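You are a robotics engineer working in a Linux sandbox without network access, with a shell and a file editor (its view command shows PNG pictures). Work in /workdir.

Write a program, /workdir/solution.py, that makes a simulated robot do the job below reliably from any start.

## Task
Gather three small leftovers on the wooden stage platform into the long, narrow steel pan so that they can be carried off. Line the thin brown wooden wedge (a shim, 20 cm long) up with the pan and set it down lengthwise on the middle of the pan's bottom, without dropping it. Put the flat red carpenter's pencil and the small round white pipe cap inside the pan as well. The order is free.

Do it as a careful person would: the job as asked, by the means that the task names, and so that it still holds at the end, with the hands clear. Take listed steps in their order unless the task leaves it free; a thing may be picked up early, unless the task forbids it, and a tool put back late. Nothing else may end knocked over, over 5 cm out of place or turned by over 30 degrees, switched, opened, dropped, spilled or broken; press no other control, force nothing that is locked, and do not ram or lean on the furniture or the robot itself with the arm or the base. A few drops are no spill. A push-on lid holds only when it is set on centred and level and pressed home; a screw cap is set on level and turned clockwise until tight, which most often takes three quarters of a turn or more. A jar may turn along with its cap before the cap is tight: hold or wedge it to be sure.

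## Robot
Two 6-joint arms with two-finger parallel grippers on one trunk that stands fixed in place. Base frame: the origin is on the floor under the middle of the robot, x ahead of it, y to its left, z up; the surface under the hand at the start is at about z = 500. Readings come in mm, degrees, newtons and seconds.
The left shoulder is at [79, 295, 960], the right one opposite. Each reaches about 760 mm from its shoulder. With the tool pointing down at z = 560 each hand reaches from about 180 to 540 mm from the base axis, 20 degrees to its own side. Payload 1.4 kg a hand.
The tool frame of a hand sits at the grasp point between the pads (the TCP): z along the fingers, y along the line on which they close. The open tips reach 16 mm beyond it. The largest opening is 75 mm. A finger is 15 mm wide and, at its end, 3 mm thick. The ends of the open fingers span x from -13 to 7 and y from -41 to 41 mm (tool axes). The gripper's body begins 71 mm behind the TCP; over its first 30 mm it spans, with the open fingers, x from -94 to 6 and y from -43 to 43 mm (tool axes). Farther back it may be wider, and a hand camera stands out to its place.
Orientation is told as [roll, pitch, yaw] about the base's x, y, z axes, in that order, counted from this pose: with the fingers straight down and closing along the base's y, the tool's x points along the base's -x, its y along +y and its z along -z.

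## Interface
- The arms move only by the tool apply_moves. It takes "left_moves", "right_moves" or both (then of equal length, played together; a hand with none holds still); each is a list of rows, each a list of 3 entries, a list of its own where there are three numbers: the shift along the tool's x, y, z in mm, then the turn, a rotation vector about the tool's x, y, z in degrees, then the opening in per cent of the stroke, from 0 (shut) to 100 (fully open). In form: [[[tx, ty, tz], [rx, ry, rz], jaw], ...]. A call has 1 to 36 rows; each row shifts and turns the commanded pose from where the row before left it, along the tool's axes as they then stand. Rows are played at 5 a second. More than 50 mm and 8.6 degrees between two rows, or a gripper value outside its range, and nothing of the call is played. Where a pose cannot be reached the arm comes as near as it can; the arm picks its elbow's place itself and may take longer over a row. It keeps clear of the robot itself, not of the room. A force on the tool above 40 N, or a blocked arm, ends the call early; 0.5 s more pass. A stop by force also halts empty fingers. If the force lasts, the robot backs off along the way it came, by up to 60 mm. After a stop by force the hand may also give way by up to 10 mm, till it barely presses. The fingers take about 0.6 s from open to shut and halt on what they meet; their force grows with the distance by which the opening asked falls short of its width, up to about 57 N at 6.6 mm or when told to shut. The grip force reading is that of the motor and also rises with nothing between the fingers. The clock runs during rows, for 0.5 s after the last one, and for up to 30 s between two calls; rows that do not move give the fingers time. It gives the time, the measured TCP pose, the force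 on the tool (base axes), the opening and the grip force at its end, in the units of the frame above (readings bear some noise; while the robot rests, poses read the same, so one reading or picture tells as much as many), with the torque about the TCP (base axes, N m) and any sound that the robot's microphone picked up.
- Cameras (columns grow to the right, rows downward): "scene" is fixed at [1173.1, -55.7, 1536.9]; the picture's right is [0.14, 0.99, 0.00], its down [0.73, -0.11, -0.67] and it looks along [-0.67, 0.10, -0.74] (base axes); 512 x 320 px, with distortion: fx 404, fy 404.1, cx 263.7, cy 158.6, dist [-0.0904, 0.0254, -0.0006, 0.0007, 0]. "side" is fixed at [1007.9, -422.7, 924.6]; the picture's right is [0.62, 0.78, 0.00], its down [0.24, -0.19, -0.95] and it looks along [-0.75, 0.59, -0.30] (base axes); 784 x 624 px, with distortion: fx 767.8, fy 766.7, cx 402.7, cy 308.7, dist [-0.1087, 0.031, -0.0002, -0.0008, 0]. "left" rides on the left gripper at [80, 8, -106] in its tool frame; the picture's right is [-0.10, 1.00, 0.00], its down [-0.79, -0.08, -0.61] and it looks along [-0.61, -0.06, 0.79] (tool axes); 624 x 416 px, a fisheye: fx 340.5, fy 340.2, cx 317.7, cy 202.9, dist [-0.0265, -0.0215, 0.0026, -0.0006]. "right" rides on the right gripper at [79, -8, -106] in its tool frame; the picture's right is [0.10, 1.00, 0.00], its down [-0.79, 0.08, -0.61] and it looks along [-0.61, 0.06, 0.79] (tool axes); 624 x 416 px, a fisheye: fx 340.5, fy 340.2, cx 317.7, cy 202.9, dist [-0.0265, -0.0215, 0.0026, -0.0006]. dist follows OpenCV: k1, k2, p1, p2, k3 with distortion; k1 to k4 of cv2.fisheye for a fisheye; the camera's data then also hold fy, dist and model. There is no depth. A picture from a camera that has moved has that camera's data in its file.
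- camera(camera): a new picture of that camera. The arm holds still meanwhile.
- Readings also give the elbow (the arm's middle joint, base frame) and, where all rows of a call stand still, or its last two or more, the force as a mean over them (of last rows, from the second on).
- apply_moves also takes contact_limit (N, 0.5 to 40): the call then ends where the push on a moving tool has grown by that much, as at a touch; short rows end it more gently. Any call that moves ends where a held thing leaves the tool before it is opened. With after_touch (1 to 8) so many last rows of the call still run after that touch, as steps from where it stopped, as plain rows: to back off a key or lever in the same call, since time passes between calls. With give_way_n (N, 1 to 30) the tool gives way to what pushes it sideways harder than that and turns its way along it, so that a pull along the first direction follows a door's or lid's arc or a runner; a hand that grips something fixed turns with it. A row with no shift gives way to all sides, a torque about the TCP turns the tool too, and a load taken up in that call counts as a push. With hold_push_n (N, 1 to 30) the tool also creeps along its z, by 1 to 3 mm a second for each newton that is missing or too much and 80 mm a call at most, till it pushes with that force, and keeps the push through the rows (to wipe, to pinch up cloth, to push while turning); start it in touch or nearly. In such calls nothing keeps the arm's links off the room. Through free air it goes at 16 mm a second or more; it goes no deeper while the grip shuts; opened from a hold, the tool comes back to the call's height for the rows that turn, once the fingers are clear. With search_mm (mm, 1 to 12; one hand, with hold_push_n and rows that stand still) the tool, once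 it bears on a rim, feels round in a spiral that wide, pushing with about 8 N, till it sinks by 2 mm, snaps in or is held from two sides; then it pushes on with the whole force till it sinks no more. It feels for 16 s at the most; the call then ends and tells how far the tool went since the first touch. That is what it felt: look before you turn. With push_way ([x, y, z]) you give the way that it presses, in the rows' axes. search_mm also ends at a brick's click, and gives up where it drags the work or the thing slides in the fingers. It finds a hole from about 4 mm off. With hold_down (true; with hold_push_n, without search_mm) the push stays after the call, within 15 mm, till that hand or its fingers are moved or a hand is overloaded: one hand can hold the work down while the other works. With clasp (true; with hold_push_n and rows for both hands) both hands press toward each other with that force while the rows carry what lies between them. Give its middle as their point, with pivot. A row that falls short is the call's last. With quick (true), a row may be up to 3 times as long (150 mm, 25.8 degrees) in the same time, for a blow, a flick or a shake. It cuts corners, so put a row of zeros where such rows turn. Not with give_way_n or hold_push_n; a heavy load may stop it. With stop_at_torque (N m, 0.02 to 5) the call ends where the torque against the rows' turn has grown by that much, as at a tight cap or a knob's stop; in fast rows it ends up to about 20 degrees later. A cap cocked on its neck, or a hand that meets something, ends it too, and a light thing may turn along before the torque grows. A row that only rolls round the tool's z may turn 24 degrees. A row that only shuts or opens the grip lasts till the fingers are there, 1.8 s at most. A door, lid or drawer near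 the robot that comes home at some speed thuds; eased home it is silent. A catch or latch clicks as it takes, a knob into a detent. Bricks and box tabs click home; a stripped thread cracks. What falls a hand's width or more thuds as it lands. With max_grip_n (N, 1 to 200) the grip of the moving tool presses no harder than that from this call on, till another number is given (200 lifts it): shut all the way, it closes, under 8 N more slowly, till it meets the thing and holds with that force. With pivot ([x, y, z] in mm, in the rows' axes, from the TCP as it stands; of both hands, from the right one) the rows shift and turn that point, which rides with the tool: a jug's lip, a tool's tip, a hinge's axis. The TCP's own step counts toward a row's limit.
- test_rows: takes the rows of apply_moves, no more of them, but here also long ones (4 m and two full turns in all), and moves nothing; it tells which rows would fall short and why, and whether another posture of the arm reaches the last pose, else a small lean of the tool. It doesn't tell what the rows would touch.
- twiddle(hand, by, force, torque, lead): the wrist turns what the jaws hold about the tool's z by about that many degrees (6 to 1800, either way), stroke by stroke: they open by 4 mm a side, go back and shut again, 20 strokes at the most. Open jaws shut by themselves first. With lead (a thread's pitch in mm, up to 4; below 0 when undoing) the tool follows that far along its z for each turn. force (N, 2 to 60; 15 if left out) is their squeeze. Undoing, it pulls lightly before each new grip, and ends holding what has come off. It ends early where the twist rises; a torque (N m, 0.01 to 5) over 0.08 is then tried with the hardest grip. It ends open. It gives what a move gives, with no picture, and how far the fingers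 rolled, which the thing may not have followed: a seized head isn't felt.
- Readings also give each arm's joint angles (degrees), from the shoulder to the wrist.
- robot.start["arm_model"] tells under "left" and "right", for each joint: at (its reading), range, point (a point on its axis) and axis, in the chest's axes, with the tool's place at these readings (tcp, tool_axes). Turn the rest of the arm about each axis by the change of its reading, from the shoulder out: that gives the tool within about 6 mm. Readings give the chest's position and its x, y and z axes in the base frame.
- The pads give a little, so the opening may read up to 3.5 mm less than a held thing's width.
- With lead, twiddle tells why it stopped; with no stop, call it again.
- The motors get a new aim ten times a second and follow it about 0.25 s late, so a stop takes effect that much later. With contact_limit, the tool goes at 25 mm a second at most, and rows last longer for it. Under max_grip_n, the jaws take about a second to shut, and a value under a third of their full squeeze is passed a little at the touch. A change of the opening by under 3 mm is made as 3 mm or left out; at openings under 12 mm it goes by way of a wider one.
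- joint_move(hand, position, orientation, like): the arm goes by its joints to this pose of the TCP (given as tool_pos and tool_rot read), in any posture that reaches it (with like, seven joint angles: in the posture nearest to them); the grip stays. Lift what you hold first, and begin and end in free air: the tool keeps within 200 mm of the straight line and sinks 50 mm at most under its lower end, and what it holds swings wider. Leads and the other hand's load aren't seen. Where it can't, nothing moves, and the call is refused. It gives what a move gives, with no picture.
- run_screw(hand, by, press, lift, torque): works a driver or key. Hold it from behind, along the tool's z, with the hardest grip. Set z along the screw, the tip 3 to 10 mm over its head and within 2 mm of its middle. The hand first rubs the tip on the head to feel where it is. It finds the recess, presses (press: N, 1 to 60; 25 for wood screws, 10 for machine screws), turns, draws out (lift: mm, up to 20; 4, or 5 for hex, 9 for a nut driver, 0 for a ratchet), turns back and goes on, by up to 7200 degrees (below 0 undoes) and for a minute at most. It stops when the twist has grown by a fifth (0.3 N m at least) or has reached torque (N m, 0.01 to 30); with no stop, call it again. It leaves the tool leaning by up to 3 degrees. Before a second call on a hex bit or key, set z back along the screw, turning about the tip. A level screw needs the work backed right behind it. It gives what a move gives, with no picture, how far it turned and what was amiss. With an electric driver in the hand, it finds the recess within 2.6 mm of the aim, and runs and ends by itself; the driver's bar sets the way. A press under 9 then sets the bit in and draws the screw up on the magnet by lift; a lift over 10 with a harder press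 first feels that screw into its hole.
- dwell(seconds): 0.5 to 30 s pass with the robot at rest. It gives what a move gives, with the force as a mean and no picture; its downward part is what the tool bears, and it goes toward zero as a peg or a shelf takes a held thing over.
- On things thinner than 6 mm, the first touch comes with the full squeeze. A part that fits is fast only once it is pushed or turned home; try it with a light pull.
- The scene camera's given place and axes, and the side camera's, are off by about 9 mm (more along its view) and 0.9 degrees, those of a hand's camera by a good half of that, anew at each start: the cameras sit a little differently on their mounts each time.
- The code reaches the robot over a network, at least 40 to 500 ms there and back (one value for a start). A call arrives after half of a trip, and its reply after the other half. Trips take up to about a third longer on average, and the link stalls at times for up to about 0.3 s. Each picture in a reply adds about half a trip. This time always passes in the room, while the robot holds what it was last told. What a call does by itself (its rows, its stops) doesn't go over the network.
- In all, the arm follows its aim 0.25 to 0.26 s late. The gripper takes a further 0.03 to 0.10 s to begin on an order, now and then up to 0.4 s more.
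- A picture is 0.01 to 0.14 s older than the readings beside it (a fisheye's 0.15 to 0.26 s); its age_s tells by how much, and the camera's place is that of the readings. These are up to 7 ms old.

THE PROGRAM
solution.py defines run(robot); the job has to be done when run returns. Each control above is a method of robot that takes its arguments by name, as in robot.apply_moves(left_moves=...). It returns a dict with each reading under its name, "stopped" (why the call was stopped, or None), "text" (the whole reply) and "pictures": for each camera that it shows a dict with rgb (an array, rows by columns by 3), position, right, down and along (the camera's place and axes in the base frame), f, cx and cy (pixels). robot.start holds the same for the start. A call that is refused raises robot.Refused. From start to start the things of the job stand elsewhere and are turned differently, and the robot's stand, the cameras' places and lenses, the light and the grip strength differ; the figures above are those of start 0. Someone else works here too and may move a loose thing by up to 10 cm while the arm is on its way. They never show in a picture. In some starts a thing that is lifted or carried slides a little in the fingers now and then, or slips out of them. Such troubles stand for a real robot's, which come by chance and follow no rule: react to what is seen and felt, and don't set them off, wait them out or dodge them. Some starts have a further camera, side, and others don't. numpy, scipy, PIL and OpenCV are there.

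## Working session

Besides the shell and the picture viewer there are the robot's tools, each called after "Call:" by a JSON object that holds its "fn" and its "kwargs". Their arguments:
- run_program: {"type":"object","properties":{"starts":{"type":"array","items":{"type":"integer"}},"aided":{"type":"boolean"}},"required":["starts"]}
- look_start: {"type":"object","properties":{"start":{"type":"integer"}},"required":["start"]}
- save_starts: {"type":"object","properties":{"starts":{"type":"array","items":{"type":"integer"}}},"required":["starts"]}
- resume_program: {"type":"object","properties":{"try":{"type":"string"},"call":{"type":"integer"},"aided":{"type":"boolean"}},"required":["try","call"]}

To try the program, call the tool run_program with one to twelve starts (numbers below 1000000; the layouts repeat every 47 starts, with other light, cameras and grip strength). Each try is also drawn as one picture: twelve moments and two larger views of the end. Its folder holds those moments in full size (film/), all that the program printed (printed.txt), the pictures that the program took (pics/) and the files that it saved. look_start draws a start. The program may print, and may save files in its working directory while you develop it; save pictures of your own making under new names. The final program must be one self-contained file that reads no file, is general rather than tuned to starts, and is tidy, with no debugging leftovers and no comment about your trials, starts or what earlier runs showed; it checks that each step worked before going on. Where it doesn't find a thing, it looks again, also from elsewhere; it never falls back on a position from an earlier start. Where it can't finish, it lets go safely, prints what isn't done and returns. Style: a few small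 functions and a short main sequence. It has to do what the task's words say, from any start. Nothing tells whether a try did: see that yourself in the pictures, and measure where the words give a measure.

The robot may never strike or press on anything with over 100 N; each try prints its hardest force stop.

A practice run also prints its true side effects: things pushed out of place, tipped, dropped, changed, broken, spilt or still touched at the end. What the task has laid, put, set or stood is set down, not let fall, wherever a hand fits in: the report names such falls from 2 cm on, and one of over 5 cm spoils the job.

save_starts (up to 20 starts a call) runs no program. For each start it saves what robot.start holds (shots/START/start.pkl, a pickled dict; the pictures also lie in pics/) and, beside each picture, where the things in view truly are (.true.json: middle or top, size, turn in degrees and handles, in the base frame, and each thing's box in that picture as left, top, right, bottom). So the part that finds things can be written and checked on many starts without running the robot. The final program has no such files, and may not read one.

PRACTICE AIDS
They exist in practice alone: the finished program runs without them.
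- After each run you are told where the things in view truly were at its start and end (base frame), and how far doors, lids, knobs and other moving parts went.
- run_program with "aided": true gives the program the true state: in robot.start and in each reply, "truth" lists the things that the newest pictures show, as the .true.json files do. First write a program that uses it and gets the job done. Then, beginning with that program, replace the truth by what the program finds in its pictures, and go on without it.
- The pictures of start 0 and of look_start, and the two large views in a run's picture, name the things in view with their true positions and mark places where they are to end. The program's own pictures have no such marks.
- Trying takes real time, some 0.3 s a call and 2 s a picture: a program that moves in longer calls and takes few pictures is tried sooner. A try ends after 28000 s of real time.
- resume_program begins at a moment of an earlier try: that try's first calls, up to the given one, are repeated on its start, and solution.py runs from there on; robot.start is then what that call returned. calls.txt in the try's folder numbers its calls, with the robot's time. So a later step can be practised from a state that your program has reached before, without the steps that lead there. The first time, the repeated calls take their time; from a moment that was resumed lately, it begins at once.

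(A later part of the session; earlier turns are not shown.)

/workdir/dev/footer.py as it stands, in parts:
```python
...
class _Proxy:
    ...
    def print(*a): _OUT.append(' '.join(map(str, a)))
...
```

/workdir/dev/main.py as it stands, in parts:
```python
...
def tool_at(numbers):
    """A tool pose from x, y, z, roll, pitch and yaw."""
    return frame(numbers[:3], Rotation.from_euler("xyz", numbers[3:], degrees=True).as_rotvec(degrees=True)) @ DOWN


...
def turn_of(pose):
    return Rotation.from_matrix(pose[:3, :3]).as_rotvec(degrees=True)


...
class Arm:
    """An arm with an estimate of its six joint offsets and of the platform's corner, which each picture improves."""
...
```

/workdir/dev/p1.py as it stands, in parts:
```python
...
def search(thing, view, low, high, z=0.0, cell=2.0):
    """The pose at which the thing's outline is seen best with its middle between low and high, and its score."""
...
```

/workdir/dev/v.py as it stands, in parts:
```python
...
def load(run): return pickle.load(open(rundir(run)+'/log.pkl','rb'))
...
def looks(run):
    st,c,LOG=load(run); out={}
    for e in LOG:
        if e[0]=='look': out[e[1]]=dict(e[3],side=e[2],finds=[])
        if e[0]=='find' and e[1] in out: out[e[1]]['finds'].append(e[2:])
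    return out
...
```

```bash
cd /workdir; cat runs/007_start0/out.txt | head -90 | cut -c1-220; python3 - <<'E'
import pickle
st,c,L=pickle.load(open('runs/007_start0/log.pkl','rb'))
for e in L:
    if e[0]=='move' and e[1] in (55,56,57,58):
        print(e[1], len(list(e[2].values())[0])); print(e[3]['text']); print()
E
```

```text
    [1] to [-10. 400. 340.   0.   0.   0.] miss [ 1.9  0.7 -2.   0.2  0.3 -0.4] lag [ 1.9  0.7 -2. ] F [3.6, 0.3, 0.4]
[2] look left at [  0.3 412.1 338.6  -1.1   0.3   1. ] st [  -1.1   -0.    -0.2   -0.4   -1.3    0.4  304.7 -223.4  500.1] t 1.5
    [3] to [-10. 130. 340.   0.   0.   0.] miss [ 1.5  1.9 -2.4 -0.1  0.7  0.4] lag [ 1.5  1.9 -2.4] F [0.3, -0.2, -0.7]
[4] look right at [ -2.5 132.  332.   -0.7   1.7  -1.1] st [  -0.7    0.9    0.3    0.1   -0.2    0.7  303.4 -216.6  500.3] t 3.4
  [2] find pan [181.3 398.4   0. ] y-0 sc 0.60 sh 0.56 err [-2.8  1.6] -0.1 tz 39
  [4] find pan [178.4 395.1   0. ] y1 sc 0.51 sh 0.61 err [0.1 4.9] 0.8 tz 39
  [2] find shim [193.7 248.4   0. ] y5 sc 0.55 sh 0.97 err [ 0.2 -0.6] -1.0 tz 4
  [4] find shim [192.9 248.4   0. ] y6 sc 0.49 sh 0.98 err [-0.6 -0.5] -0.1 tz 4
  [2] find cap [209.4 149.8   0. ] y-0 sc 0.70 sh 0.85 err [0.1 0.2] 0.0 tz 18
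  [4] find cap [208.6 149.9   0. ] y0 sc 0.72 sh 0.71 err [ 0.9 -0.1] 0.0 tz 18
  [2] find pencil [ 66.5 119.2   0. ] y60 sc 0.68 sh 1.00 err [-9.6  0. ] 0.8 tz 4
  [4] find pencil [ 65.6 119.3   0. ] y59 sc 0.67 sh 1.00 err [-9.2 -0.8] 0.1 tz 4
PLAN shim left tool [190.3 248.1  16.3   0.  -25.    5. ] grip [-3.4  0.  16.3] via None
    [5] to [ -43.4 -183.4  349.7    0.     0.     0. ] miss [-0.2  5.  -4.3  0.6  0.1 -0.2] lag [-4.   1.8 -1.7] F [-1.6, 1.6, -0.7]
    [6] to [ 99.2 240.1 126.3   0.  -25.    5. ] miss [-1.8  6.6 -3.6 -0.5  0.6 -0.5] lag [0.8 2.5 0.9] F [-1.5, 2.2, 3.3]
[7] look left at [ 95.6 245.9 121.6   0.1 -24.6   4.4] st [  -1.1    0.2   -0.1   -0.4   -0.8    0.2  306.7 -220.1  499.7] t 15.9
  [7] find shim [201.6 247.9   0. ] y5 sc 0.54 sh 0.90 err [ 7.9 -2. ] -0.6 tz 4
    [8] to [198.2 247.6  56.3   0.  -25.    5.4] miss [ 1.3  1.5  5.5  0.2 -0.2 -0.2] lag [0.9 0.2 5.2] F [-5.4, 3.1, 3.2]
[9] look left at [197.3 248.8  63.1   0.1 -24.9   5.3] st [  -0.9    0.2   -0.3    0.1   -0.9    0.5  307.3 -222.1  499.2] t 19.7
  [9] follow shim d [0. 3.] 0.3 sh 0.96 err [8. 1.] -0.3
    [10] to [198.  250.5  44.3   0.  -25.    5.7] miss [ 1.8 -2.   0.9 -0.1 -0.3 -0.1] lag [ 2.6 -2.1  6. ] F [-5.3, 3.1, 3.3]
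    [11] to [198.  250.5  44.3   0.  -25.    5.7] miss [ 1.  -0.4 -0.3 -0.1 -0.3 -0. ] lag [ 3.6 -2.5  5.6] F [0.9, -1.3, 0.5]
    [12] to [198.  250.5  26.3   0.  -25.    5.7] miss [-2.1  0.9 -0.7 -0.   0.2 -0.1] lag [ 1.6 -1.9  4.9] F [-5.7, 3.2, 4.2]
    [13] to [198.  250.5  10.3   0.  -25.    5.7] miss [-0.   0.3  9.2  0.8  1.1 -0.5] lag [ 1.7 -1.9 14. ] F [-6.9, 3.9, 8.8]
  [14] jaw 0 -> 32.9 21.8N at [204.3 246.6  19.1  -0.7 -25.4   5.9] F [0.8, -1.5, 4.1]
    [15] to [204.3 246.6 126.   -0.7 -25.4   5.9] miss [-0.6  0.2 -6.9  0.2  0.4 -0.2] lag [-0.1  2.2 -6.9] F [4.5, -3.1, -3.5]
    [16] to [141.2 328.4 130.    0.    0.   60. ] miss [-3.8  1.1 -4.5  1.1 -0.6 -0.4] lag [-4.9  1.1 -6.3] F [4.3, -1.9, -2.5]
[17] look left at [139.3 328.1 126.1   0.6  -0.6  59.4] st [  -1.     0.2   -0.6   -0.3   -1.     0.2  308.3 -221.2  499.2] t 33.7
  [17] find pan [180.6 402.3   0. ] y0 sc 0.34 sh 0.67 err [-2.1 -2.3] 0.1 tz 39
    [18] to [183.1 402.3 115.3  -0.  -25.    0.1] miss [-4.7  0.6 -6.   0.5  0.8 -0.5] lag [-5.4  0.6 -6.9] F [3.2, -2.0, -3.6]
[19] look left at [176.1 402.8 110.    0.3 -24.1  -0.2] st [  -1.    -0.1    0.2   -0.6   -1.2    0.4  307.7 -220.7  498.4] t 37.6
  [19] follow pan d [-0.   0.8] -0.8 sh 0.71 err [-2.1 -3.1] -0.7
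    [20] to [183.1 403.1 100.3   0.  -25.   -0.7] miss [ 7.3 -2.8 13.1 -0.5 -1.4 -0.1] lag [ 1.7 -2.4  5.9] F [-5.6, 2.3, 3.8]
    [21] to [183.1 403.1 100.3   0.  -25.   -0.7] miss [-1.6  0.7 -2.2  0.   0.2 -0.2] lag [ 0.2 -2.   3.6] F [-3.1, 1.5, 2.8]
    [22] to [183.1 403.1 100.3   0.  -25.   -0.7] miss [ 0.9  0.7 -1.2 -0.   0.  -0. ] lag [ 1.  -1.2  2.4] F [-2.0, -0.2, 2.3]
    [23] to [183.1 403.1  48.3   0.  -25.   -0.7] miss [-1.2  0.7  1.   0.1  0.5  0. ] lag [ 0.2 -1.7  3.4] F [-2.8, 0.5, 2.7]
    [24] to [183.1 403.1  30.3   0.  -25.   -0.7] miss [ 1.5  0.8  1.1 -0.  -0.1  0.1] lag [ 1.7 -1.4  4.4] F [-2.9, -0.3, 3.9]
    [25] to [183.1 403.1  14.3   0.  -25.   -0.7] miss [ 6.3 -1.2  8.  -0.1 -0.6  0.2] lag [ 8.  -3.1 12.5] F [-3.6, 0.5, 8.0]
  [26] jaw 44.0 -> 44.0 0.0N at [189.6 400.7  23.   -0.2 -25.6  -0.7] F [-0.6, 0.0, 2.3]
    [27] to [189.6 400.7 126.   -0.2 -25.6  -0.7] miss [-1.  -2.5 -6.   0.1  0.6 -0.4] lag [-1.2 -0.  -5.8] F [1.7, -0.4, -2.9]
    [28] to [-10. 400. 340.   0.   0.   0.] miss [ 0.8 -3.9 -0.1  0.5  0.1  0.4] lag [0.8 1.6 0.2] F [2.6, -1.6, -2.7]
[29] look left at [ -6.4 396.9 339.1   0.7  -0.2   0.6] st [  -1.     0.1    0.3   -1.1   -0.9    0.6  306.  -221.1  497.6] t 53.4
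    [30] to [-10. 130. 340.   0.   0.   0.] miss [-2.8 -6.1 -2.  -0.7 -0.1 -0.1] lag [ 1.  -2.5  2.2] F [-3.1, -4.0, 0.5]
[31] look right at [-12.3 123.2 338.3  -0.6   0.1   0.1] st [  -0.7    0.9    0.2    0.2   -0.4    0.6  302.1 -215.4  500.2] t 56.2
  [29] find pan [180.3 398.7   0. ] y0 sc 0.49 sh 0.61 err [-1.8  2.3] 0.1 tz 39
  [31] find pan [178.6 397.3   0. ] y1 sc 0.43 sh 0.60 err [-0.1  3.7] 0.9 tz 39
  [29] find shim [183.1 400.7   0. ] y179 sc 0.85 sh 1.00 err [ 3.6 -0.2] -0.4 tz 8
  [31] find shim [182.5 402.    0. ] y1 sc 0.39 sh 0.73 err [2.9 1.1] 2.0 tz 8
  [29] find cap [209.2 149.6   0. ] y0 sc 0.50 sh 0.67 err [0.4 0.4] 0.0 tz 18
  [31] find cap [209.1 150.5   0. ] y0 sc 0.72 sh 0.74 err [ 0.3 -0.5] 0.0 tz 18
  [29] find pencil [ 66.8 119.    0. ] y60 sc 0.69 sh 1.00 err [-9.5  0.4] 0.8 tz 4
  [31] find pencil [ 66.3 119.2   0. ] y59 sc 0.67 sh 1.00 err [-9.5 -0.1] 0.1 tz 4
PLAN cap right tool [206.4 150.5  29.5   0.  -20.    0. ] grip [-2.7  0.  29.5] via [ 60. 240.   0.]
    [32] to [-46.  621.1 352.4   0.    0.    0. ] miss [ 3.7  1.3  3.   1.2 -0.5  0.1] lag [-0.9 -0.5 -1. ] F [-1.1, -0.8, -0.9]
    [33] to [123.7 150.5 139.5   0.  -20.    0. ] miss [-0.4  0.3  4.9  0.4 -0.1 -0.2] lag [-1.6 -1.1  4. ] F [-3.9, -2.9, 3.1]
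[34] look right at [126.7 152.  146.8   0.3 -19.5   0.5] st [  -1.     0.1    0.2    1.3   -0.9   -0.3  298.8 -218.4  502.5] t 67.8
  [34] find cap [209.7 149.9   0. ] y-0 sc 0.75 sh 0.71 err [-0.2  0.1] 0.0 tz 18
    [35] to [207.  149.9  69.5   0.  -20.    0. ] miss [ 1.8  1.3  8.6  0.2 -0.1 -0.2] lag [-0.4  0.9  6.4] F [-4.9, -2.8, 3.3]
[36] look right at [210.2 151.9  79.8   0.  -19.7  -0.2] st [  -0.9   -0.7    1.4    1.5   -0.9   -0.1  293.8 -219.6  503.4] t 70.7
  [36] follow cap d [0.3 0.2] 0.0 sh 0.74 err [-0.6 -0. ] 0.0
    [37] to [207.3 150.1  57.5   0.  -20.    0. ] miss [ 0.8 -0.5 -1.3 -0.1  0.2 -0.1] lag [-0.6  0.2  5.1] F [-4.6, -1.8, 3.6]
    [38] to [207.3 150.1  29.5   0.  -20.    0. ] miss [ 2.4  1.9 -0.5  0.2 -0.5  0.1] lag [0.3 1.9 4.7] F [-6.3, -3.6, 4.8]
    [39] to [207.3 150.1  29.5   0.  -20.    0. ] miss [ 2.8  1.1 -0.5  0.1 -0.5  0.1] lag [3.1 3.  4.3] F [0.1, -0.2, 0.3]
    [40] to [207.3 150.1  29.5   0.  -20.    0. ] miss [-3.9 -2.2 -4.  -0.3  0.6  0.3] lag [-0.7  0.7  0.2] F [-0.4, -0.2, 0.9]
    [41] to [207.3 150.1  29.5   0.  -20.    0. ] miss [-0.   0.1 -0.2 -0.1  0.3 -0. ] lag [-0.6  0.9 -0.1] F [1.1, 1.4, -1.5]
  [42] jaw 0 -> 50.8 22.7N at [206.6 149.9  29.1  -0.1 -19.5  -0.1] F [-1.1, -1.2, 0.8]
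    [43] to [206.6 149.9 126.   -0.1 -19.5  -0.1] miss [-7.7 -3.2 -7.6 -0.4  0.6  0.2] lag [-2.9 -2.3 -7.4] F [4.6, 3.1, -4.2]
    [44] to [ 56.5 240.   69.5   0.  -20.    0. ] miss [ 2.  -3.6 -1.3 -0.9  0.2  0.5] lag [-2.3 -0.5  3.1] F [-1.7, -3.9, 3.2]
    [45] to [ 56.5 240.   57.5   0.  -20.    0. ] miss [ 4.6  2.2  0.3  0.3 -0.6 -0.3] lag [1.7 1.4 3.5] F [-1.7, -1.5, 3.8]
    [46] to [ 56.5 240.   57.5   0.  -20.    0. ] miss [ 1.2 -0.1 -1.1  0.  -0.2 -0.1] lag [2.9 1.3 2.5] F [0.1, -0.5, 1.3]
    [47] to [ 56.5 240.   39.5   0.  -20.    0. ] miss [-2.6 -3.8  1.1 -0.6  0.2  0.2] lag [-0.3 -2.9  3.4] F [-2.0, -2.5, 2.9]
    [48] to [ 56.5 240.   23.5   0.  -20.    0. ] miss [ 6.2  7.3  7.2  0.4 -0.4 -0.1] lag [ 5.1  3.9 10.7] F [-1.7, -1.2, 6.0]
  [49] jaw 66.0 -> 65.7 0.1N at [ 64.7 249.   30.8   1.  -20.8  -0.4] F [0.1, 0.0, 4.6]
    [50] to [ 64.7 249.  126.    1.  -20.8  -0.4] miss [-4.7 -4.7 -5.5 -0.5  0.2  0.2] lag [-0.7 -2.2 -5. ] F [2.9, 2.5, -2.8]
    [51] to [-10. 400. 340.   0.   0.   0.] miss [-5.8 -0.4 -1.3 -0.2  0.2 -0.1] lag [-1.   1.4  1. ] F [-3.5, 2.5, 0.5]
[52] look left at [-14.8 398.9 338.2  -0.5   0.2  -0.1] st [  -1.1    0.2    0.3   -1.3   -1.1    0.5  305.7 -221.1  497.8] t 95.8
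    [53] to [-10. 130. 340.   0.   0.   0.] miss [-7.2 -2.3 -6.9  0.1 -0.3 -0.4] lag [ 3.1  0.1 -2.4] F [2.4, 3.0, -1.3]
[54] look right at [-16.  128.1 334.    0.2  -0.6  -0.5] st [  -0.8   -0.9    1.3    1.4   -0.7    0.1  293.8 -219.3  503.5] t 98.5
  [52] find pan [180.7 397.8   0. ] y0 sc 0.51 sh 0.55 err [-2.2  3.2] 0.3 tz 39
  [54] find pan [134.7 398.8   0. ] y0 sc 0.38 sh 0.55 err [43.8  2.2] 0.4 tz 39
  [52] find cap [ 68.7 234.2   0. ] y-0 sc 0.80 sh 1.00 err [-1.  1.] 0.0 tz 18
  [54] find cap [ 68.3 235.5   0. ] y0 sc 0.80 sh 0.94 err [-0.9 -0.3] 0.0 tz 18
  [52] find pencil [ 67.1 118.1   0. ] y60 sc 0.59 sh 0.91 err [-9.   1.1] 1.0 tz 4
  [54] find pencil [ 66.5 118.7   0. ] y59 sc 0.65 sh 1.00 err [-9.2  0.3] 0.2 tz 4
PLAN cap left tool [ 61.2 235.5  29.5   0.  -15.    0.1] grip [-7.1  0.  29.5] via None
    [55] to [ -33.8 -180.7  346.5    0.     0.     0. ] miss [ 0.3 12.5 -6.1  1.7 -0.5 -0. ] lag [ 0.5  0.1 -1.3] F [-4.3, 3.0, -0.2]
    [56] to [-12.2 235.4 139.5   0.  -15.    0.1] miss [-4.1 53.2 61.1 -0.5  5.5 -0.5] lag [ 1.4 48.4 64.1] F [-2.2, 2.4, 2.1]
[57] look left at [-16.4 290.9 200.4   0.   -9.3  -0.5] st [  -1.3    0.2    0.3   -1.    -0.9    0.3  305.7 -220.4  497.3] t 105.9
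  [57] find cap [ 68.2 234.3   0. ] y0 sc 0.80 sh 1.00 err [-0.6  0.8] 0.0 tz 18
    [58] to [ 61.2 234.3  69.5   0.  -15.    0.1] miss [-3.1 48.  55.9 -0.   4.3  0.1] lag [-2.5 46.2 56.6] F [-2.7, 0.9, 3.2]
55 8
time_s: 104.0
left_tool_pos: [287.6, 178.1, 838.0]
left_tool_rot: [0.8, 0.5, -1.7]
left_force: [-3.0, 1.6, 1.2]
left_ft_torque: [-0.01, -0.01, -0.01]
left_opening: 75.0
left_gripper_force: 0.1
left_joint angles: [24.7, 15.3, 0.0, 121.3, 44.2, 90.6, 23.1]
left_elbow: [140.9, 262.1, 1214.9]
right_tool_pos: [272.6, -391.1, 844.2]
right_tool_rot: [0.3, -2.0, 0.8]
right_force: [-4.3, 3.0, -0.2]
right_ft_torque: [-0.05, -0.01, -0.03]
right_opening: 74.7
right_gripper_force: 0.0
right_joint angles: [-20.0, 7.1, 0.0, 129.4, 41.8, 89.0, -20.9]
right_elbow: [108.9, -318.1, 1222.1]
right joints allow a turn about the tool's z of: [150.0, -100.0]
chest position: [0.1, 0.1, 959.9]
chest axes: [[1.0, 0.0, 0.0], [0.0, 1.0, 0.0], [0.0, 0.0, 1.0]]

56 9
time_s: 105.9
left_tool_pos: [285.9, 67.3, 699.6]
left_tool_rot: [0.9, -9.7, -2.1]
left_force: [-2.2, 2.4, 2.1]
left_ft_torque: [0.01, 0.07, -0.05]
left_opening: 71.9
left_gripper_force: 0.1
left_joint angles: [44.4, 41.4, 0.0, 120.2, 11.9, 97.2, 41.9]
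left_elbow: [199.0, 164.0, 1157.9]
left hand out of reach, approached as far as the arm can: row 6 (row 6: the arm would meet the robot's body; short by 12.0 mm and 1.0 degrees)
right_tool_pos: [272.2, -391.1, 844.4]
right_tool_rot: [0.3, -1.9, 0.9]
right_force: [-1.3, 1.1, 0.2]
right_ft_torque: [-0.03, 0.0, -0.03]
right_opening: 74.7
right_gripper_force: 0.0
right_joint angles: [-20.0, 7.1, 0.0, 129.3, 41.9, 89.0, -20.9]
right_elbow: [108.9, -318.1, 1222.1]
left joints allow a turn about the tool's z of: [170.0, -70.0]
chest position: [0.1, 0.1, 959.9]
chest axes: [[1.0, 0.0, 0.0], [0.0, 1.0, 0.0], [0.0, 0.0, 1.0]]

58 8
time_s: 108.7
left_tool_pos: [359.5, 57.6, 624.7]
left_tool_rot: [1.0, -10.8, -1.6]
left_force: [-2.7, 0.9, 3.2]
left_ft_torque: [0.09, 0.0, 0.03]
left_opening: 71.9
left_gripper_force: 0.0
left_joint angles: [38.3, 62.0, 0.0, 99.9, 9.9, 97.3, 36.3]
left_elbow: [258.8, 142.9, 1084.0]
right_tool_pos: [272.3, -391.2, 844.4]
right_tool_rot: [0.3, -1.9, 0.9]
right_force: [-2.2, 2.3, -0.7]
right_ft_torque: [-0.05, 0.0, -0.04]
right_opening: 74.7
right_gripper_force: 0.0
right_joint angles: [-20.1, 7.1, 0.0, 129.3, 41.9, 89.0, -20.9]
right_elbow: [108.9, -318.1, 1222.1]
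left joints allow a turn about the tool's z of: [160.0, -80.0]
chest position: [0.1, 0.1, 959.9]
chest axes: [[1.0, 0.0, 0.0], [0.0, 1.0, 0.0], [0.0, 0.0, 1.0]]
```

```bash
cd /workdir; sed -e '/^def run(robot)/,$d' dev/main.py > solution.py; cat >> solution.py <<'E'
def run(robot):
    import pickle, time
    arm = Arm(robot, "left", np.zeros(3)); P0 = arm.aim; out = []; t = time.time()
    def rows_for(poses):
        return [[s[:3,3].tolist(), turn_of(s).tolist(), 100] for s in (inv(a) @ b for a, b in zip(poses, poses[1:]))]
    for z in (530, 610, 700, 840):
        for y in (-120, -60, 0, 60, 120, 200):
            for tilt, yaw in ((0,0),(20,0),(40,0),(0,60),(0,-60),(20,-50),(20,40),(0,-110)):
                x0 = 400 if y > -100 else 340
                poses = [P0, tool_at([x0, y, z, 0, -tilt, yaw])] + [tool_at([x, y, z, 0, -tilt, yaw]) for x in range(x0-10, 150, -10)]
                try: txt = robot.test_rows(left_moves=rows_for(poses))["text"]
                except robot.Refused as e: txt = "REF " + str(e)
                out.append((z, y, tilt, yaw, x0, txt))
    print(time.time() - t)
    for o in out[:3] + out[70:73]: print(o)
    pickle.dump((out, robot.start["arm_model"]), open("probe.pkl", "wb"))
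E
```

```text
(no output)
```

Call:
{"fn": "run_program", "kwargs": {"starts": [0]}}

```text
start 0: the program ran to its end; ended at 34 s after 192 calls; force stops 0; side effects: none; picture: runs/008_start0/film.png
truly, at the start (base frame, mm): cedar shim middle [495.0, 29.0, 504.0], turned 6.0 degrees; mud pan top [480.0, 180.0, 504.0], turned 180.0 degrees; carpenter pencil middle [363.0, -109.0, 504.0], turned -121.0 degrees; mud pan middle [480.0, 180.0, 539.0], turned 180.0 degrees; pipe cap middle [511.0, -70.0, 518.0], turned -171.0 degrees; drink cup lid middle [400.0, 350.0, 663.0], turned 160.0 degrees; iced drink cup middle [400.0, 350.0, 580.0], turned 160.0 degrees; baseboard offcut middle [680.0, 200.0, 506.0], turned 177.0 degrees
truly, at the end (base frame, mm): cedar shim middle [495.0, 29.0, 504.0], turned 6.0 degrees; mud pan top [480.0, 180.0, 504.0], turned 180.0 degrees; carpenter pencil middle [363.0, -109.0, 504.0], turned -121.0 degrees; mud pan middle [480.0, 180.0, 539.0], turned 180.0 degrees; pipe cap middle [511.0, -70.0, 518.0], turned -171.0 degrees; drink cup lid middle [400.0, 350.0, 663.0], turned 160.0 degrees; iced drink cup middle [400.0, 350.0, 580.0], turned 160.0 degrees; baseboard offcut middle [680.0, 200.0, 506.0], turned 177.0 degrees
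64.98462057113647
(530, -120, 0, 0, 340, 'left hand would fall short: row 1, 2, 3, 4, 5, 6, 7, 8, 9, 10, 11, 12, 13, 14, 15, 16, 17, 18, 19 (row 1: the arm would meet the other arm; short by 188.0 mm and 0.0 degrees; no clear posture reaches the last pose from here; it does with the tool turned by [-11.0, 11.0, 0.0] degrees about the base axes)')
(530, -120, 20, 0, 340, 'left hand would fall short: row 1, 2, 3, 4, 5, 6, 7, 8, 9, 10, 11, 12, 13, 14, 15, 16, 17, 18, 19 (row 1: the arm would meet the other arm; short by 188.0 mm and 9.0 degrees; no clear posture reaches the last pose from here; it does with the tool turned by [0.0, 30.0, 0.0] degrees about the base axes)')
(530, -120, 40, 0, 340, 'left hand would fall short: row 1, 2, 3, 4, 5, 6, 7, 8, 9, 10, 11, 12, 13, 14, 15, 16, 17, 18, 19 (row 1: the arm would meet the other arm; short by 219.0 mm and 20.0 degrees; no clear posture reaches the last pose from here)')
(610, 0, 20, 40, 400, 'left hand would fall short: row 1, 2, 3, 4, 5, 6, 7, 8, 9, 10, 11, 12, 13, 14, 15, 16, 17, 18, 19, 20, 21, 22, 23, 24, 25 (row 1: the arm would meet the other arm; short by 19.0 mm and 3.0 degrees; no clear posture reaches the last pose from here; it does with the tool turned by [-19.0, 23.0, 0.0] degrees about the base axes)')
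(610, 0, 0, -110, 400, 'left hand would fall short: row 1, 2, 3, 4, 5, 6, 7, 8, 9, 10, 11, 12, 13, 14, 15, 16, 17, 18, 19, 20, 21, 22, 23, 24, 25 (row 1: the arm would meet the other arm; short by 96.0 mm and 37.0 degrees; no clear posture reaches the last pose from here; it does with the tool turned by [10.0, 28.0, 0.0] degrees about the base axes)')
(610, 60, 0, 0, 400, "left hand would fall short: row 25 (row 25: the arm would meet the robot's body; short by 8.0 mm and 0.0 degrees; no clear posture reaches the last pose from here; it does with the tool turned by [-11.0, 11.0, 0.0] degrees about the base axes)")
```

```bash
cd /workdir; sed -i 's/^    arm = Arm(robot, "left", np.zeros(3)); P0/    Arm(robot, "right", np.zeros(3)).park()\n    arm = Arm(robot, "left", np.zeros(3)); P0/; s/(530, 610, 700, 840)/(530, 580, 630, 700, 770, 840)/' solution.py; tail -18 solution.py
```

```text
def run(robot):
    import pickle, time
    Arm(robot, "right", np.zeros(3)).park()
    arm = Arm(robot, "left", np.zeros(3)); P0 = arm.aim; out = []; t = time.time()
    def rows_for(poses):
        return [[s[:3,3].tolist(), turn_of(s).tolist(), 100] for s in (inv(a) @ b for a, b in zip(poses, poses[1:]))]
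    for z in (530, 580, 630, 700, 770, 840):
        for y in (-120, -60, 0, 60, 120, 200):
            for tilt, yaw in ((0,0),(20,0),(40,0),(0,60),(0,-60),(20,-50),(20,40),(0,-110)):
                x0 = 400 if y > -100 else 340
                poses = [P0, tool_at([x0, y, z, 0, -tilt, yaw])] + [tool_at([x, y, z, 0, -tilt, yaw]) for x in range(x0-10, 150, -10)]
                try: txt = robot.test_rows(left_moves=rows_for(poses))["text"]
                except robot.Refused as e: txt = "REF " + str(e)
                out.append((z, y, tilt, yaw, x0, txt))
    print(time.time() - t)
    for o in out[:3] + out[70:73]: print(o)
    pickle.dump((out, robot.start["arm_model"]), open("probe.pkl", "wb"))
```

Call:
{"fn": "run_program", "kwargs": {"starts": [0], "aided": true}}

```text
start 0: the program ran to its end; ended at 52 s after 289 calls; force stops 0; side effects: none; picture: runs/009_start0/film.png
truly, at the start (base frame, mm): cedar shim middle [495.0, 29.0, 504.0], turned 6.0 degrees; mud pan top [480.0, 180.0, 504.0], turned 180.0 degrees; carpenter pencil middle [363.0, -109.0, 504.0], turned -121.0 degrees; mud pan middle [480.0, 180.0, 539.0], turned 180.0 degrees; pipe cap middle [511.0, -70.0, 518.0], turned -171.0 degrees; drink cup lid middle [400.0, 350.0, 663.0], turned 160.0 degrees; iced drink cup middle [400.0, 350.0, 580.0], turned 160.0 degrees; baseboard offcut middle [680.0, 200.0, 506.0], turned 177.0 degrees
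truly, at the end (base frame, mm): cedar shim middle [495.0, 29.0, 504.0], turned 6.0 degrees; mud pan top [480.0, 180.0, 504.0], turned 180.0 degrees; carpenter pencil middle [363.0, -109.0, 504.0], turned -121.0 degrees; mud pan middle [480.0, 180.0, 539.0], turned 180.0 degrees; pipe cap middle [511.0, -70.0, 518.0], turned -171.0 degrees; drink cup lid middle [400.0, 350.0, 663.0], turned 160.0 degrees; iced drink cup middle [400.0, 350.0, 580.0], turned 160.0 degrees; baseboard offcut middle [680.0, 200.0, 506.0], turned 177.0 degrees
74.3158769607544
(530, -120, 0, 0, 340, 'left hand would fall short: row 1, 2, 3, 4, 5, 6, 19 (row 1: the arm is stretched; short by 41.0 mm and 0.0 degrees; no clear posture reaches the last pose from here; it does with the tool turned by [-11.0, 11.0, 0.0] degrees about the base axes)')
(530, -120, 20, 0, 340, "left hand would fall short: row 13, 14, 15, 16, 17, 18, 19 (row 13: the arm would meet the robot's body; short by 9.0 mm and 0.0 degrees; no clear posture reaches the last pose from here; it does with the tool turned by [0.0, 30.0, 0.0] degrees about the base axes)")
(530, -120, 40, 0, 340, "left hand would fall short: row 7, 8, 9, 10, 11, 12, 13, 14, 15, 16, 17, 18, 19 (row 7: the arm would meet the robot's body; short by 12.0 mm and 0.0 degrees; no clear posture reaches the last pose from here)")
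(580, 0, 20, 40, 400, "left hand would fall short: row 20, 21, 22, 23, 24, 25 (row 20: the arm would meet the robot's body; short by 11.0 mm and 0.0 degrees; no clear posture reaches the last pose from here; it does with the tool turned by [-19.0, 23.0, 0.0] degrees about the base axes)")
(580, 0, 0, -110, 400, "left hand would fall short: row 19, 20, 21, 22, 23, 24, 25 (row 19: the arm would meet the robot's body; short by 6.0 mm and 0.0 degrees; no clear posture reaches the last pose from here; it does with the tool turned by [10.0, 28.0, 0.0] degrees about the base axes)")
(580, 60, 0, 0, 400, "left hand would fall short: row 25 (row 25: the arm would meet the robot's body; short by 8.0 mm and 0.0 degrees; no clear posture reaches the last pose from here; it does with the tool turned by [-11.0, 11.0, 0.0] degrees about the base axes)")
```

```bash
cd /workdir; cat > dev/pb.py <<'E'
import pickle,re,sys; sys.path[:0]=['dev']
from main import *
out,model=pickle.load(open('runs/009_start0/probe.pkl','rb'))
R={}
for z,y,tilt,yaw,x0,txt in out:
    m=re.search(r'fall short: row ([\d, ]+) \(row (\d+): ([^;]*); short by ([\d.]+)',txt)
    if not m: R[z,y,tilt,yaw]='  ok '; continue
    rows=[int(r) for r in m[1].split(',')]; n=len(range(x0,150,-10)); k=n
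    while k in rows: k-=1
    x=x0-10*k
    why='b' if 'body' in m[3] else m[3][11:12] if 'arm' in m[3] else '?'
    R[z,y,tilt,yaw]=(f'{x:3d}' if k<n else ' ok')+why+('*' if rows[0]==1 else ' ')
for tilt,yaw in ((0,0),(20,0),(40,0),(0,60),(0,-60),(20,-50),(20,40),(0,-110)):
    print(tilt,yaw)
    for z in (530,580,630,700,770,840): print('  ',z,' '.join(R[z,y,tilt,yaw] for y in (-120,-60,0,60,120,200)))
print({re.search(r'\(row \d+: ([^;]*);',o[-1])[1] for o in out if 'short' in o[-1]})
print(model['left'])
E
python3 dev/pb.py
```

```text
0 0
   530 160s* 170s* 180b  160b    ok    ok 
   580 160s* 170s* 180b  160b  160b  160b 
   630 160b  170b  180b  160b  160b  160b 
   700 260b  260b  260b  260b  260b  260b 
   770 160b  160b  160b  160b  160b  180b 
   840 160?* 160?* 160b  160b  160b  160b 
20 0
   530 220b  220b  220b  220b  220b  230b 
   580 220b  220b  220b  230b  230b  240b 
   630 220b  220b  220b  220b  230b  230b 
   700 280b  290b  290b  290b  290b  290b 
   770 290b  300b  300b  290b  290b  290b 
   840 170b  170b  170b  170b  170b  170b 
40 0
   530 280b  280b  280b  280b  280b  280b 
   580 290b  290b  290b  300b  300b  310b 
   630 280b  290b  290b  300b  300b  310b 
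   700 270b  260b  270b  270b  270b  270b 
   770 310b  310b  310b  310b  310b  310b 
   840 180b  180b  180b  180b  180b  250b 
0 60
   530 260?  230?  190?  170b  170b  170b 
   580 260?  230?  190?  180b  180b  180b 
   630 260?  230?  190?  180b  180b  180b 
   700 260?  230?  220b  220b  220b  220b 
   770 260?  230?  210b  210b  210b  210b 
   840 260?  230?  200b  200b  200b  200b 
0 -60
   530 190s* 180s* 180b  180b  170b  170b 
   580 180'* 180'* 180b  180b  180b  180b 
   630 180'* 180'* 180b  180b  180b  180b 
   700 210'* 210'* 210b  210b  210b  210b 
   770 210'* 210'* 210b  210b  210b  210b 
   840 200?* 200?* 200b  200b  200b  200b 
20 -50
   530 220b  220b  220b  220b  220b  230b 
   580 220b  220b  230b  230b  230b  230b 
   630 220b  220b  220b  230b  230b  230b 
   700 240b  240b  240b  240b  240b  240b 
   770 250b  240b  240b  240b  240b  240b 
   840 200b  200b  200b  200b  200b  200b 
20 40
   530 210s* 210b  210b  210b  210b  210b 
   580 210b  210b  210b  210b  210b  220b 
   630 210b  210b  210b  210b  210b  220b 
   700 270b  270b  270b  270b  270b  270b 
   770 270b  270b  270b  270b  270b  270b 
   840 200b  200b  200b  200b  200b  200b 
0 -110
   530 230s* 220s* 210b  210b  210b  210b 
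   580 220'* 220b  220b  220b  220b  220b 
   630 220'* 220b  220b  220b  220b  220b 
   700 200b  200b  200b  200b  200b  200b 
   770 250b  250b  250b  250b  250b  250b 
   840 210?* 210b  210b  210b  210b  210b 
{'the arm is stretched', "the arm can't take that pose from this posture", 'joint 6 at its end (1 is at the shoulder)', 'joint 4 at its end (1 is at the shoulder)', "the arm would meet the robot's body"}
{'at': [14.42, 39.04, 0.0, 89.37, 51.38, 90.41, 14.37], 'range': [[-148.0, 173.0], [-88.0, 118.0], [0.0, 0.0], [2.0, 175.0], [-88.0, 88.0], [2.0, 178.0], [-118.0, 118.0]], 'point': [[60.0, 300.0, -40.9], [79.4, 295.0, 0.0], [79.4, 295.0, 0.0], [240.4, 253.6, 205.1], [462.4, 196.5, 99.9], [501.0, 186.6, 26.0], [462.9, 196.6, -9.4]], 'axis': [[0.0, 0.0, -1.0], [0.2491, 0.9685, 0.0], [0.0, 0.0, 0.0], [0.2491, 0.9685, 0.0], [0.2491, 0.9685, 0.0], [0.9685, -0.2491, 0.0038], [-0.0055, -0.006, 1.0]], 'slides': [False, False, False, False, False, False, False], 'tcp': [419.6, 197.5, -140.6], 'tool_axes': [[-1.0, 0.001, -0.0055], [0.001, 1.0, 0.0061], [0.0055, 0.006, -1.0]]}
```

```bash
cd /workdir; grep -n "look left" runs/007_start0/out.txt | cut -c1-70 | head -24; grep -n "find pan\|follow pan" runs/007_start0/out.txt | head -24| cut -c1-110; python3 dev/v.py 3 0.9 runs/007_start0:2,4,17,19,29,54
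```

```text
2:[2] look left at [  0.3 412.1 338.6  -1.1   0.3   1. ] st [  -1.1   
16:[7] look left at [ 95.6 245.9 121.6   0.1 -24.6   4.4] st [  -1.1  
19:[9] look left at [197.3 248.8  63.1   0.1 -24.9   5.3] st [  -0.9  
28:[17] look left at [139.3 328.1 126.1   0.6  -0.6  59.4] st [  -1.  
31:[19] look left at [176.1 402.8 110.    0.3 -24.1  -0.2] st [  -1.  
42:[29] look left at [ -6.4 396.9 339.1   0.7  -0.2   0.6] st [  -1.  
76:[52] look left at [-14.8 398.9 338.2  -0.5   0.2  -0.1] st [  -1.1 
88:[57] look left at [-16.4 290.9 200.4   0.   -9.3  -0.5] st [  -1.3 
91:[59] look left at [ 56.2 281.9 126.7   0.1 -10.6  -0.1] st [  -1.  
98:[65] look left at [145.8 372.8 183.7   2.6   1.3  59.7] st [  -1.2 
101:[67] look left at [ 89.5 445.7 179.7   5.2 -13.1  73.4] st [  -1.1
114:[79] look left at [  5.6 447.3 391.2   0.6   5.3   1.1] st [  -1.3
124:[84] look left at [ 117.7  278.4  171.9   -5.4  -26.8 -117.2] st [
127:[86] look left at [  73.4  192.7  110.6   -4.7  -27.2 -118.7] st [
136:[94] look left at [140.3 370.  177.5   3.3   2.2  59.1] st [  -1.6
141:[97] look left at [142.1 377.3 181.7   3.3   2.6  60.1] st [  -1.7
154:[107] look left at [  5.9 438.9 395.7  -0.4   4.6  -0.9] st [  -1.
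164:[112] look left at [  85.6  271.2  174.8   -5.5  -21.3 -111.7] st 
167:[114] look left at [  50.1  191.2  114.3   -4.8  -21.9 -112.9] st 
178:[124] look left at [138.6 371.8 178.7   3.1   2.5  59.2] st [  -1.
183:[127] look left at [140.7 378.7 181.4   3.5   2.8  60.2] st [  -1.
196:[137] look left at [  3.8 438.8 397.4  -0.3   4.7  -0.7] st [  -1.
206:[142] look left at [  64.4  275.8  173.2   -4.9  -16.2 -111.2] st 
209:[144] look left at [  33.3  200.4  113.3   -4.6  -16.8 -111.7] st 
5:  [2] find pan [181.3 398.4   0. ] y-0 sc 0.60 sh 0.56 err [-2.8  1.6] -0.1 tz 39
6:  [4] find pan [178.4 395.1   0. ] y1 sc 0.51 sh 0.61 err [0.1 4.9] 0.8 tz 39
29:  [17] find pan [180.6 402.3   0. ] y0 sc 0.34 sh 0.67 err [-2.1 -2.3] 0.1 tz 39
32:  [19] follow pan d [-0.   0.8] -0.8 sh 0.71 err [-2.1 -3.1] -0.7
45:  [29] find pan [180.3 398.7   0. ] y0 sc 0.49 sh 0.61 err [-1.8  2.3] 0.1 tz 39
46:  [31] find pan [178.6 397.3   0. ] y1 sc 0.43 sh 0.60 err [-0.1  3.7] 0.9 tz 39
79:  [52] find pan [180.7 397.8   0. ] y0 sc 0.51 sh 0.55 err [-2.2  3.2] 0.3 tz 39
80:  [54] find pan [134.7 398.8   0. ] y0 sc 0.38 sh 0.55 err [43.8  2.2] 0.4 tz 39
99:  [65] find pan [177.9 406.6   0. ] y0 sc 0.34 sh 0.80 err [ 0.6 -5.6] 0.2 tz 39
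102:  [67] follow pan d [-0.  -1.6] 0.3 sh 1.00 err [ 0.6 -4. ] 0.6
117:  [79] find pan [132.2 401.1   0. ] y-0 sc 0.35 sh 0.60 err [45.3 -0.1] -0.2 tz 39
118:  [81] find pan [179.  399.5   0. ] y-0 sc 0.42 sh 0.65 err [-1.5  1.5] -0.1 tz 39
137:  [94] find pan [177.5 412.4   0. ] y-0 sc 0.32 sh 0.99 err [ -0.  -11.4] -0.0 tz 39
142:  [97] find pan [177.4 410.9   0. ] y-0 sc 0.32 sh 0.85 err [ 0.1 -9.9] -0.2 tz 39
157:  [107] find pan [176.3 403.5   0. ] y-0 sc 0.36 sh 0.66 err [ 1.2 -2.5] -0.1 tz 39
158:  [109] find pan [179.2 399.7   0. ] y0 sc 0.42 sh 0.64 err [-1.7  1.3] 0.0 tz 39
179:  [124] find pan [177.3 413.6   0. ] y-0 sc 0.32 sh 1.00 err [  0.2 -12.6] -0.2 tz 39
184:  [127] find pan [177.3 412.3   0. ] y-0 sc 0.32 sh 0.91 err [  0.2 -11.3] -0.3 tz 39
199:  [137] find pan [176.2 405.    0. ] y-0 sc 0.34 sh 0.65 err [ 1.3 -4. ] -0.2 tz 39
200:  [139] find pan [179.1 399.5   0. ] y-0 sc 0.42 sh 0.65 err [-1.6  1.5] -0.2 tz 39
219:  [152] find pan [177.4 415.9   0. ] y-0 sc 0.33 sh 1.00 err [  0.1 -14.9] -0.2 tz 39
224:  [155] find pan [177.4 414.8   0. ] y-0 sc 0.33 sh 1.00 err [  0.1 -13.8] -0.2 tz 39
239:  [165] find pan [176.3 406.4   0. ] y0 sc 0.33 sh 0.76 err [ 1.2 -5.4] 0.2 tz 39
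240:  [167] find pan [178.9 399.5   0. ] y0 sc 0.42 sh 0.66 err [-1.4  1.5] 0.2 tz 39
```

View /tmp/m.png

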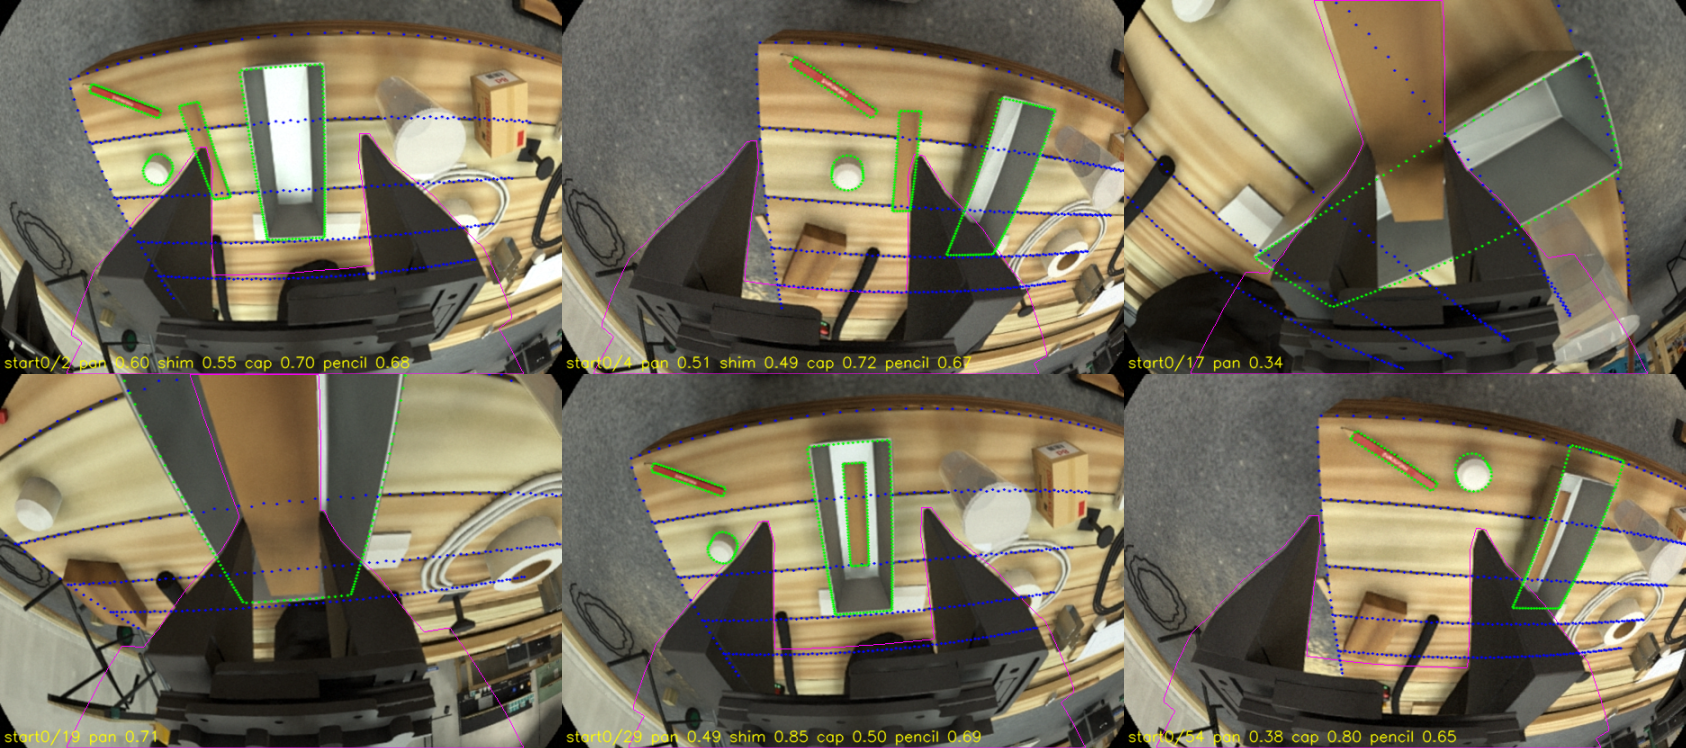

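```bash
cd /workdir; python3 - <<'E'
import sys; sys.path[:0]=['dev']
from v import *
np.set_printoptions(precision=1,suppress=True,linewidth=200)
K=looks('runs/007_start0')
for n,L in K.items():
    if L['side']=='left' and n<160: print(n,L['mount'][:3,3],L['state'],np.array(L['reading']['left_joint angles']).round(), L['load'] and L['load'][0])
E
python3 dev/v.py 3 0.9 runs/007_start0:84,86,94,107,112,124
```

```text
2 [  76.3    9.  -108.5] [  -1.1   -0.    -0.2   -0.4   -1.3    0.4  304.7 -223.4  500.1] [ 21.  17.   0. 120.  44.  90.  21.] None
7 [  76.2    9.  -108.5] [  -1.1    0.2   -0.1   -0.4   -0.8    0.2  306.7 -220.1  499.7] [ 43.  64.   0.  96.   2. 108.  43.] None
9 [  76.2    9.  -108.6] [  -0.9    0.2   -0.3    0.1   -0.9    0.5  307.3 -222.1  499.2] [ 35.  88.   0.  57.  15. 106.  36.] None
17 [  76.2    9.  -108.6] [  -1.     0.2   -0.6   -0.3   -1.     0.2  308.3 -221.2  499.2] [22. 70.  0. 81. 30. 92. 80.] shim
19 [  76.2    9.  -108.6] [  -1.    -0.1    0.2   -0.6   -1.2    0.4  307.7 -220.7  498.4] [18. 66.  0. 98. -7. 98. 15.] shim
29 [  76.3    9.  -108.6] [  -1.     0.1    0.3   -1.1   -0.9    0.6  306.  -221.1  497.6] [ 25.  17.   0. 119.  45.  92.  24.] None
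52 [  76.2    9.1 -108.7] [  -1.1    0.2    0.3   -1.3   -1.1    0.5  305.7 -221.1  497.8] [ 25.  15.   0. 121.  44.  91.  23.] None
57 [  76.3    9.  -108.6] [  -1.3    0.2    0.3   -1.    -0.9    0.3  305.7 -220.4  497.3] [ 44.  41.   0. 120.  12.  97.  42.] None
59 [  76.3    9.1 -108.5] [  -1.     0.     0.6   -0.9   -0.8    0.4  305.5 -220.4  496.8] [ 38.  62.   0. 100.  10.  97.  36.] None
65 [  76.3    9.1 -108.5] [  -1.2   -0.5    0.4   -0.8   -0.9    0.4  306.3 -220.2  496.7] [16. 62.  0. 84. 38. 90. 74.] cap
67 [  76.3    9.1 -108.5] [  -1.1   -0.5    0.5   -0.9   -1.1    0.3  306.3 -220.2  496.7] [ 13.  50.   0. 109.  26. 104.  86.] cap
79 [  76.4    9.  -108.6] [  -1.3   -0.4    0.4   -1.    -1.1    0.6  305.9 -220.   496.2] [ 15.  16.   0. 109.  61.  90.  14.] None
84 [  76.2    8.9 -108.6] [  -1.7    0.     0.7   -0.5   -0.8    0.2  305.  -221.1  495.8] [ 31.  66.   0.  77.  43.  64. -91.] None
86 [  76.1    8.9 -108.6] [  -1.8    0.1    1.    -0.3   -0.8    0.   304.9 -221.6  495.5] [ 43.  76.   0.  70.  32.  63. -78.] None
94 [  76.1    8.9 -108.6] [  -1.6   -0.3    0.7   -0.7   -0.9   -0.1  304.8 -222.3  495.3] [17. 63.  0. 84. 38. 90. 74.] pencil
97 [  76.1    8.9 -108.6] [  -1.7   -0.3    0.7   -0.8   -1.2   -0.   304.9 -222.3  495.3] [16. 62.  0. 84. 38. 90. 74.] pencil
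107 [  76.3    9.  -108.6] [  -1.4   -0.2    0.5   -0.8   -1.4    0.   304.6 -221.8  494.7] [ 16.  15.   0. 109.  61.  90.  14.] None
112 [  76.1    9.  -108.7] [  -2.     0.3    0.7   -0.5   -1.    -0.2  304.6 -222.4  494. ] [ 36.  60.   0.  88.  32.  69. -78.] None
114 [  76.     9.  -108.8] [  -1.9    0.3    0.9   -0.4   -1.1   -0.4  304.6 -222.7  493.8] [ 47.  72.   0.  78.  25.  69. -68.] None
124 [  76.     9.  -108.8] [  -1.7   -0.1    0.6   -0.8   -1.2   -0.4  304.5 -223.3  493.7] [17. 62.  0. 84. 37. 90. 75.] pencil
127 [  76.     9.  -108.8] [  -1.9   -0.2    0.6   -0.8   -1.4   -0.3  304.6 -223.3  493.7] [16. 62.  0. 84. 38. 90. 74.] pencil
137 [  76.2    9.  -108.7] [  -1.7   -0.1    0.5   -0.9   -1.5   -0.4  304.4 -223.   493.2] [ 17.  15.   0. 109.  61.  90.  15.] None
142 [  76.     9.  -108.8] [  -2.1    0.4    0.7   -0.6   -1.2   -0.6  304.6 -223.5  492.7] [ 40.  57.   0.  94.  28.  74. -74.] None
144 [  75.9    9.  -108.8] [  -2.1    0.5    0.8   -0.5   -1.3   -0.6  304.7 -223.6  492.6] [ 50.  71.   0.  82.  23.  74. -63.] None
152 [  75.9    9.  -108.8] [  -2.     0.     0.5   -0.9   -1.4   -0.6  304.8 -224.1  492.4] [17. 61.  0. 84. 37. 90. 75.] pencil
155 [  75.9    9.  -108.8] [  -2.1    0.1    0.5   -0.9   -1.4   -0.5  304.9 -224.1  492.4] [17. 63.  0. 84. 38. 90. 75.] pencil
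```

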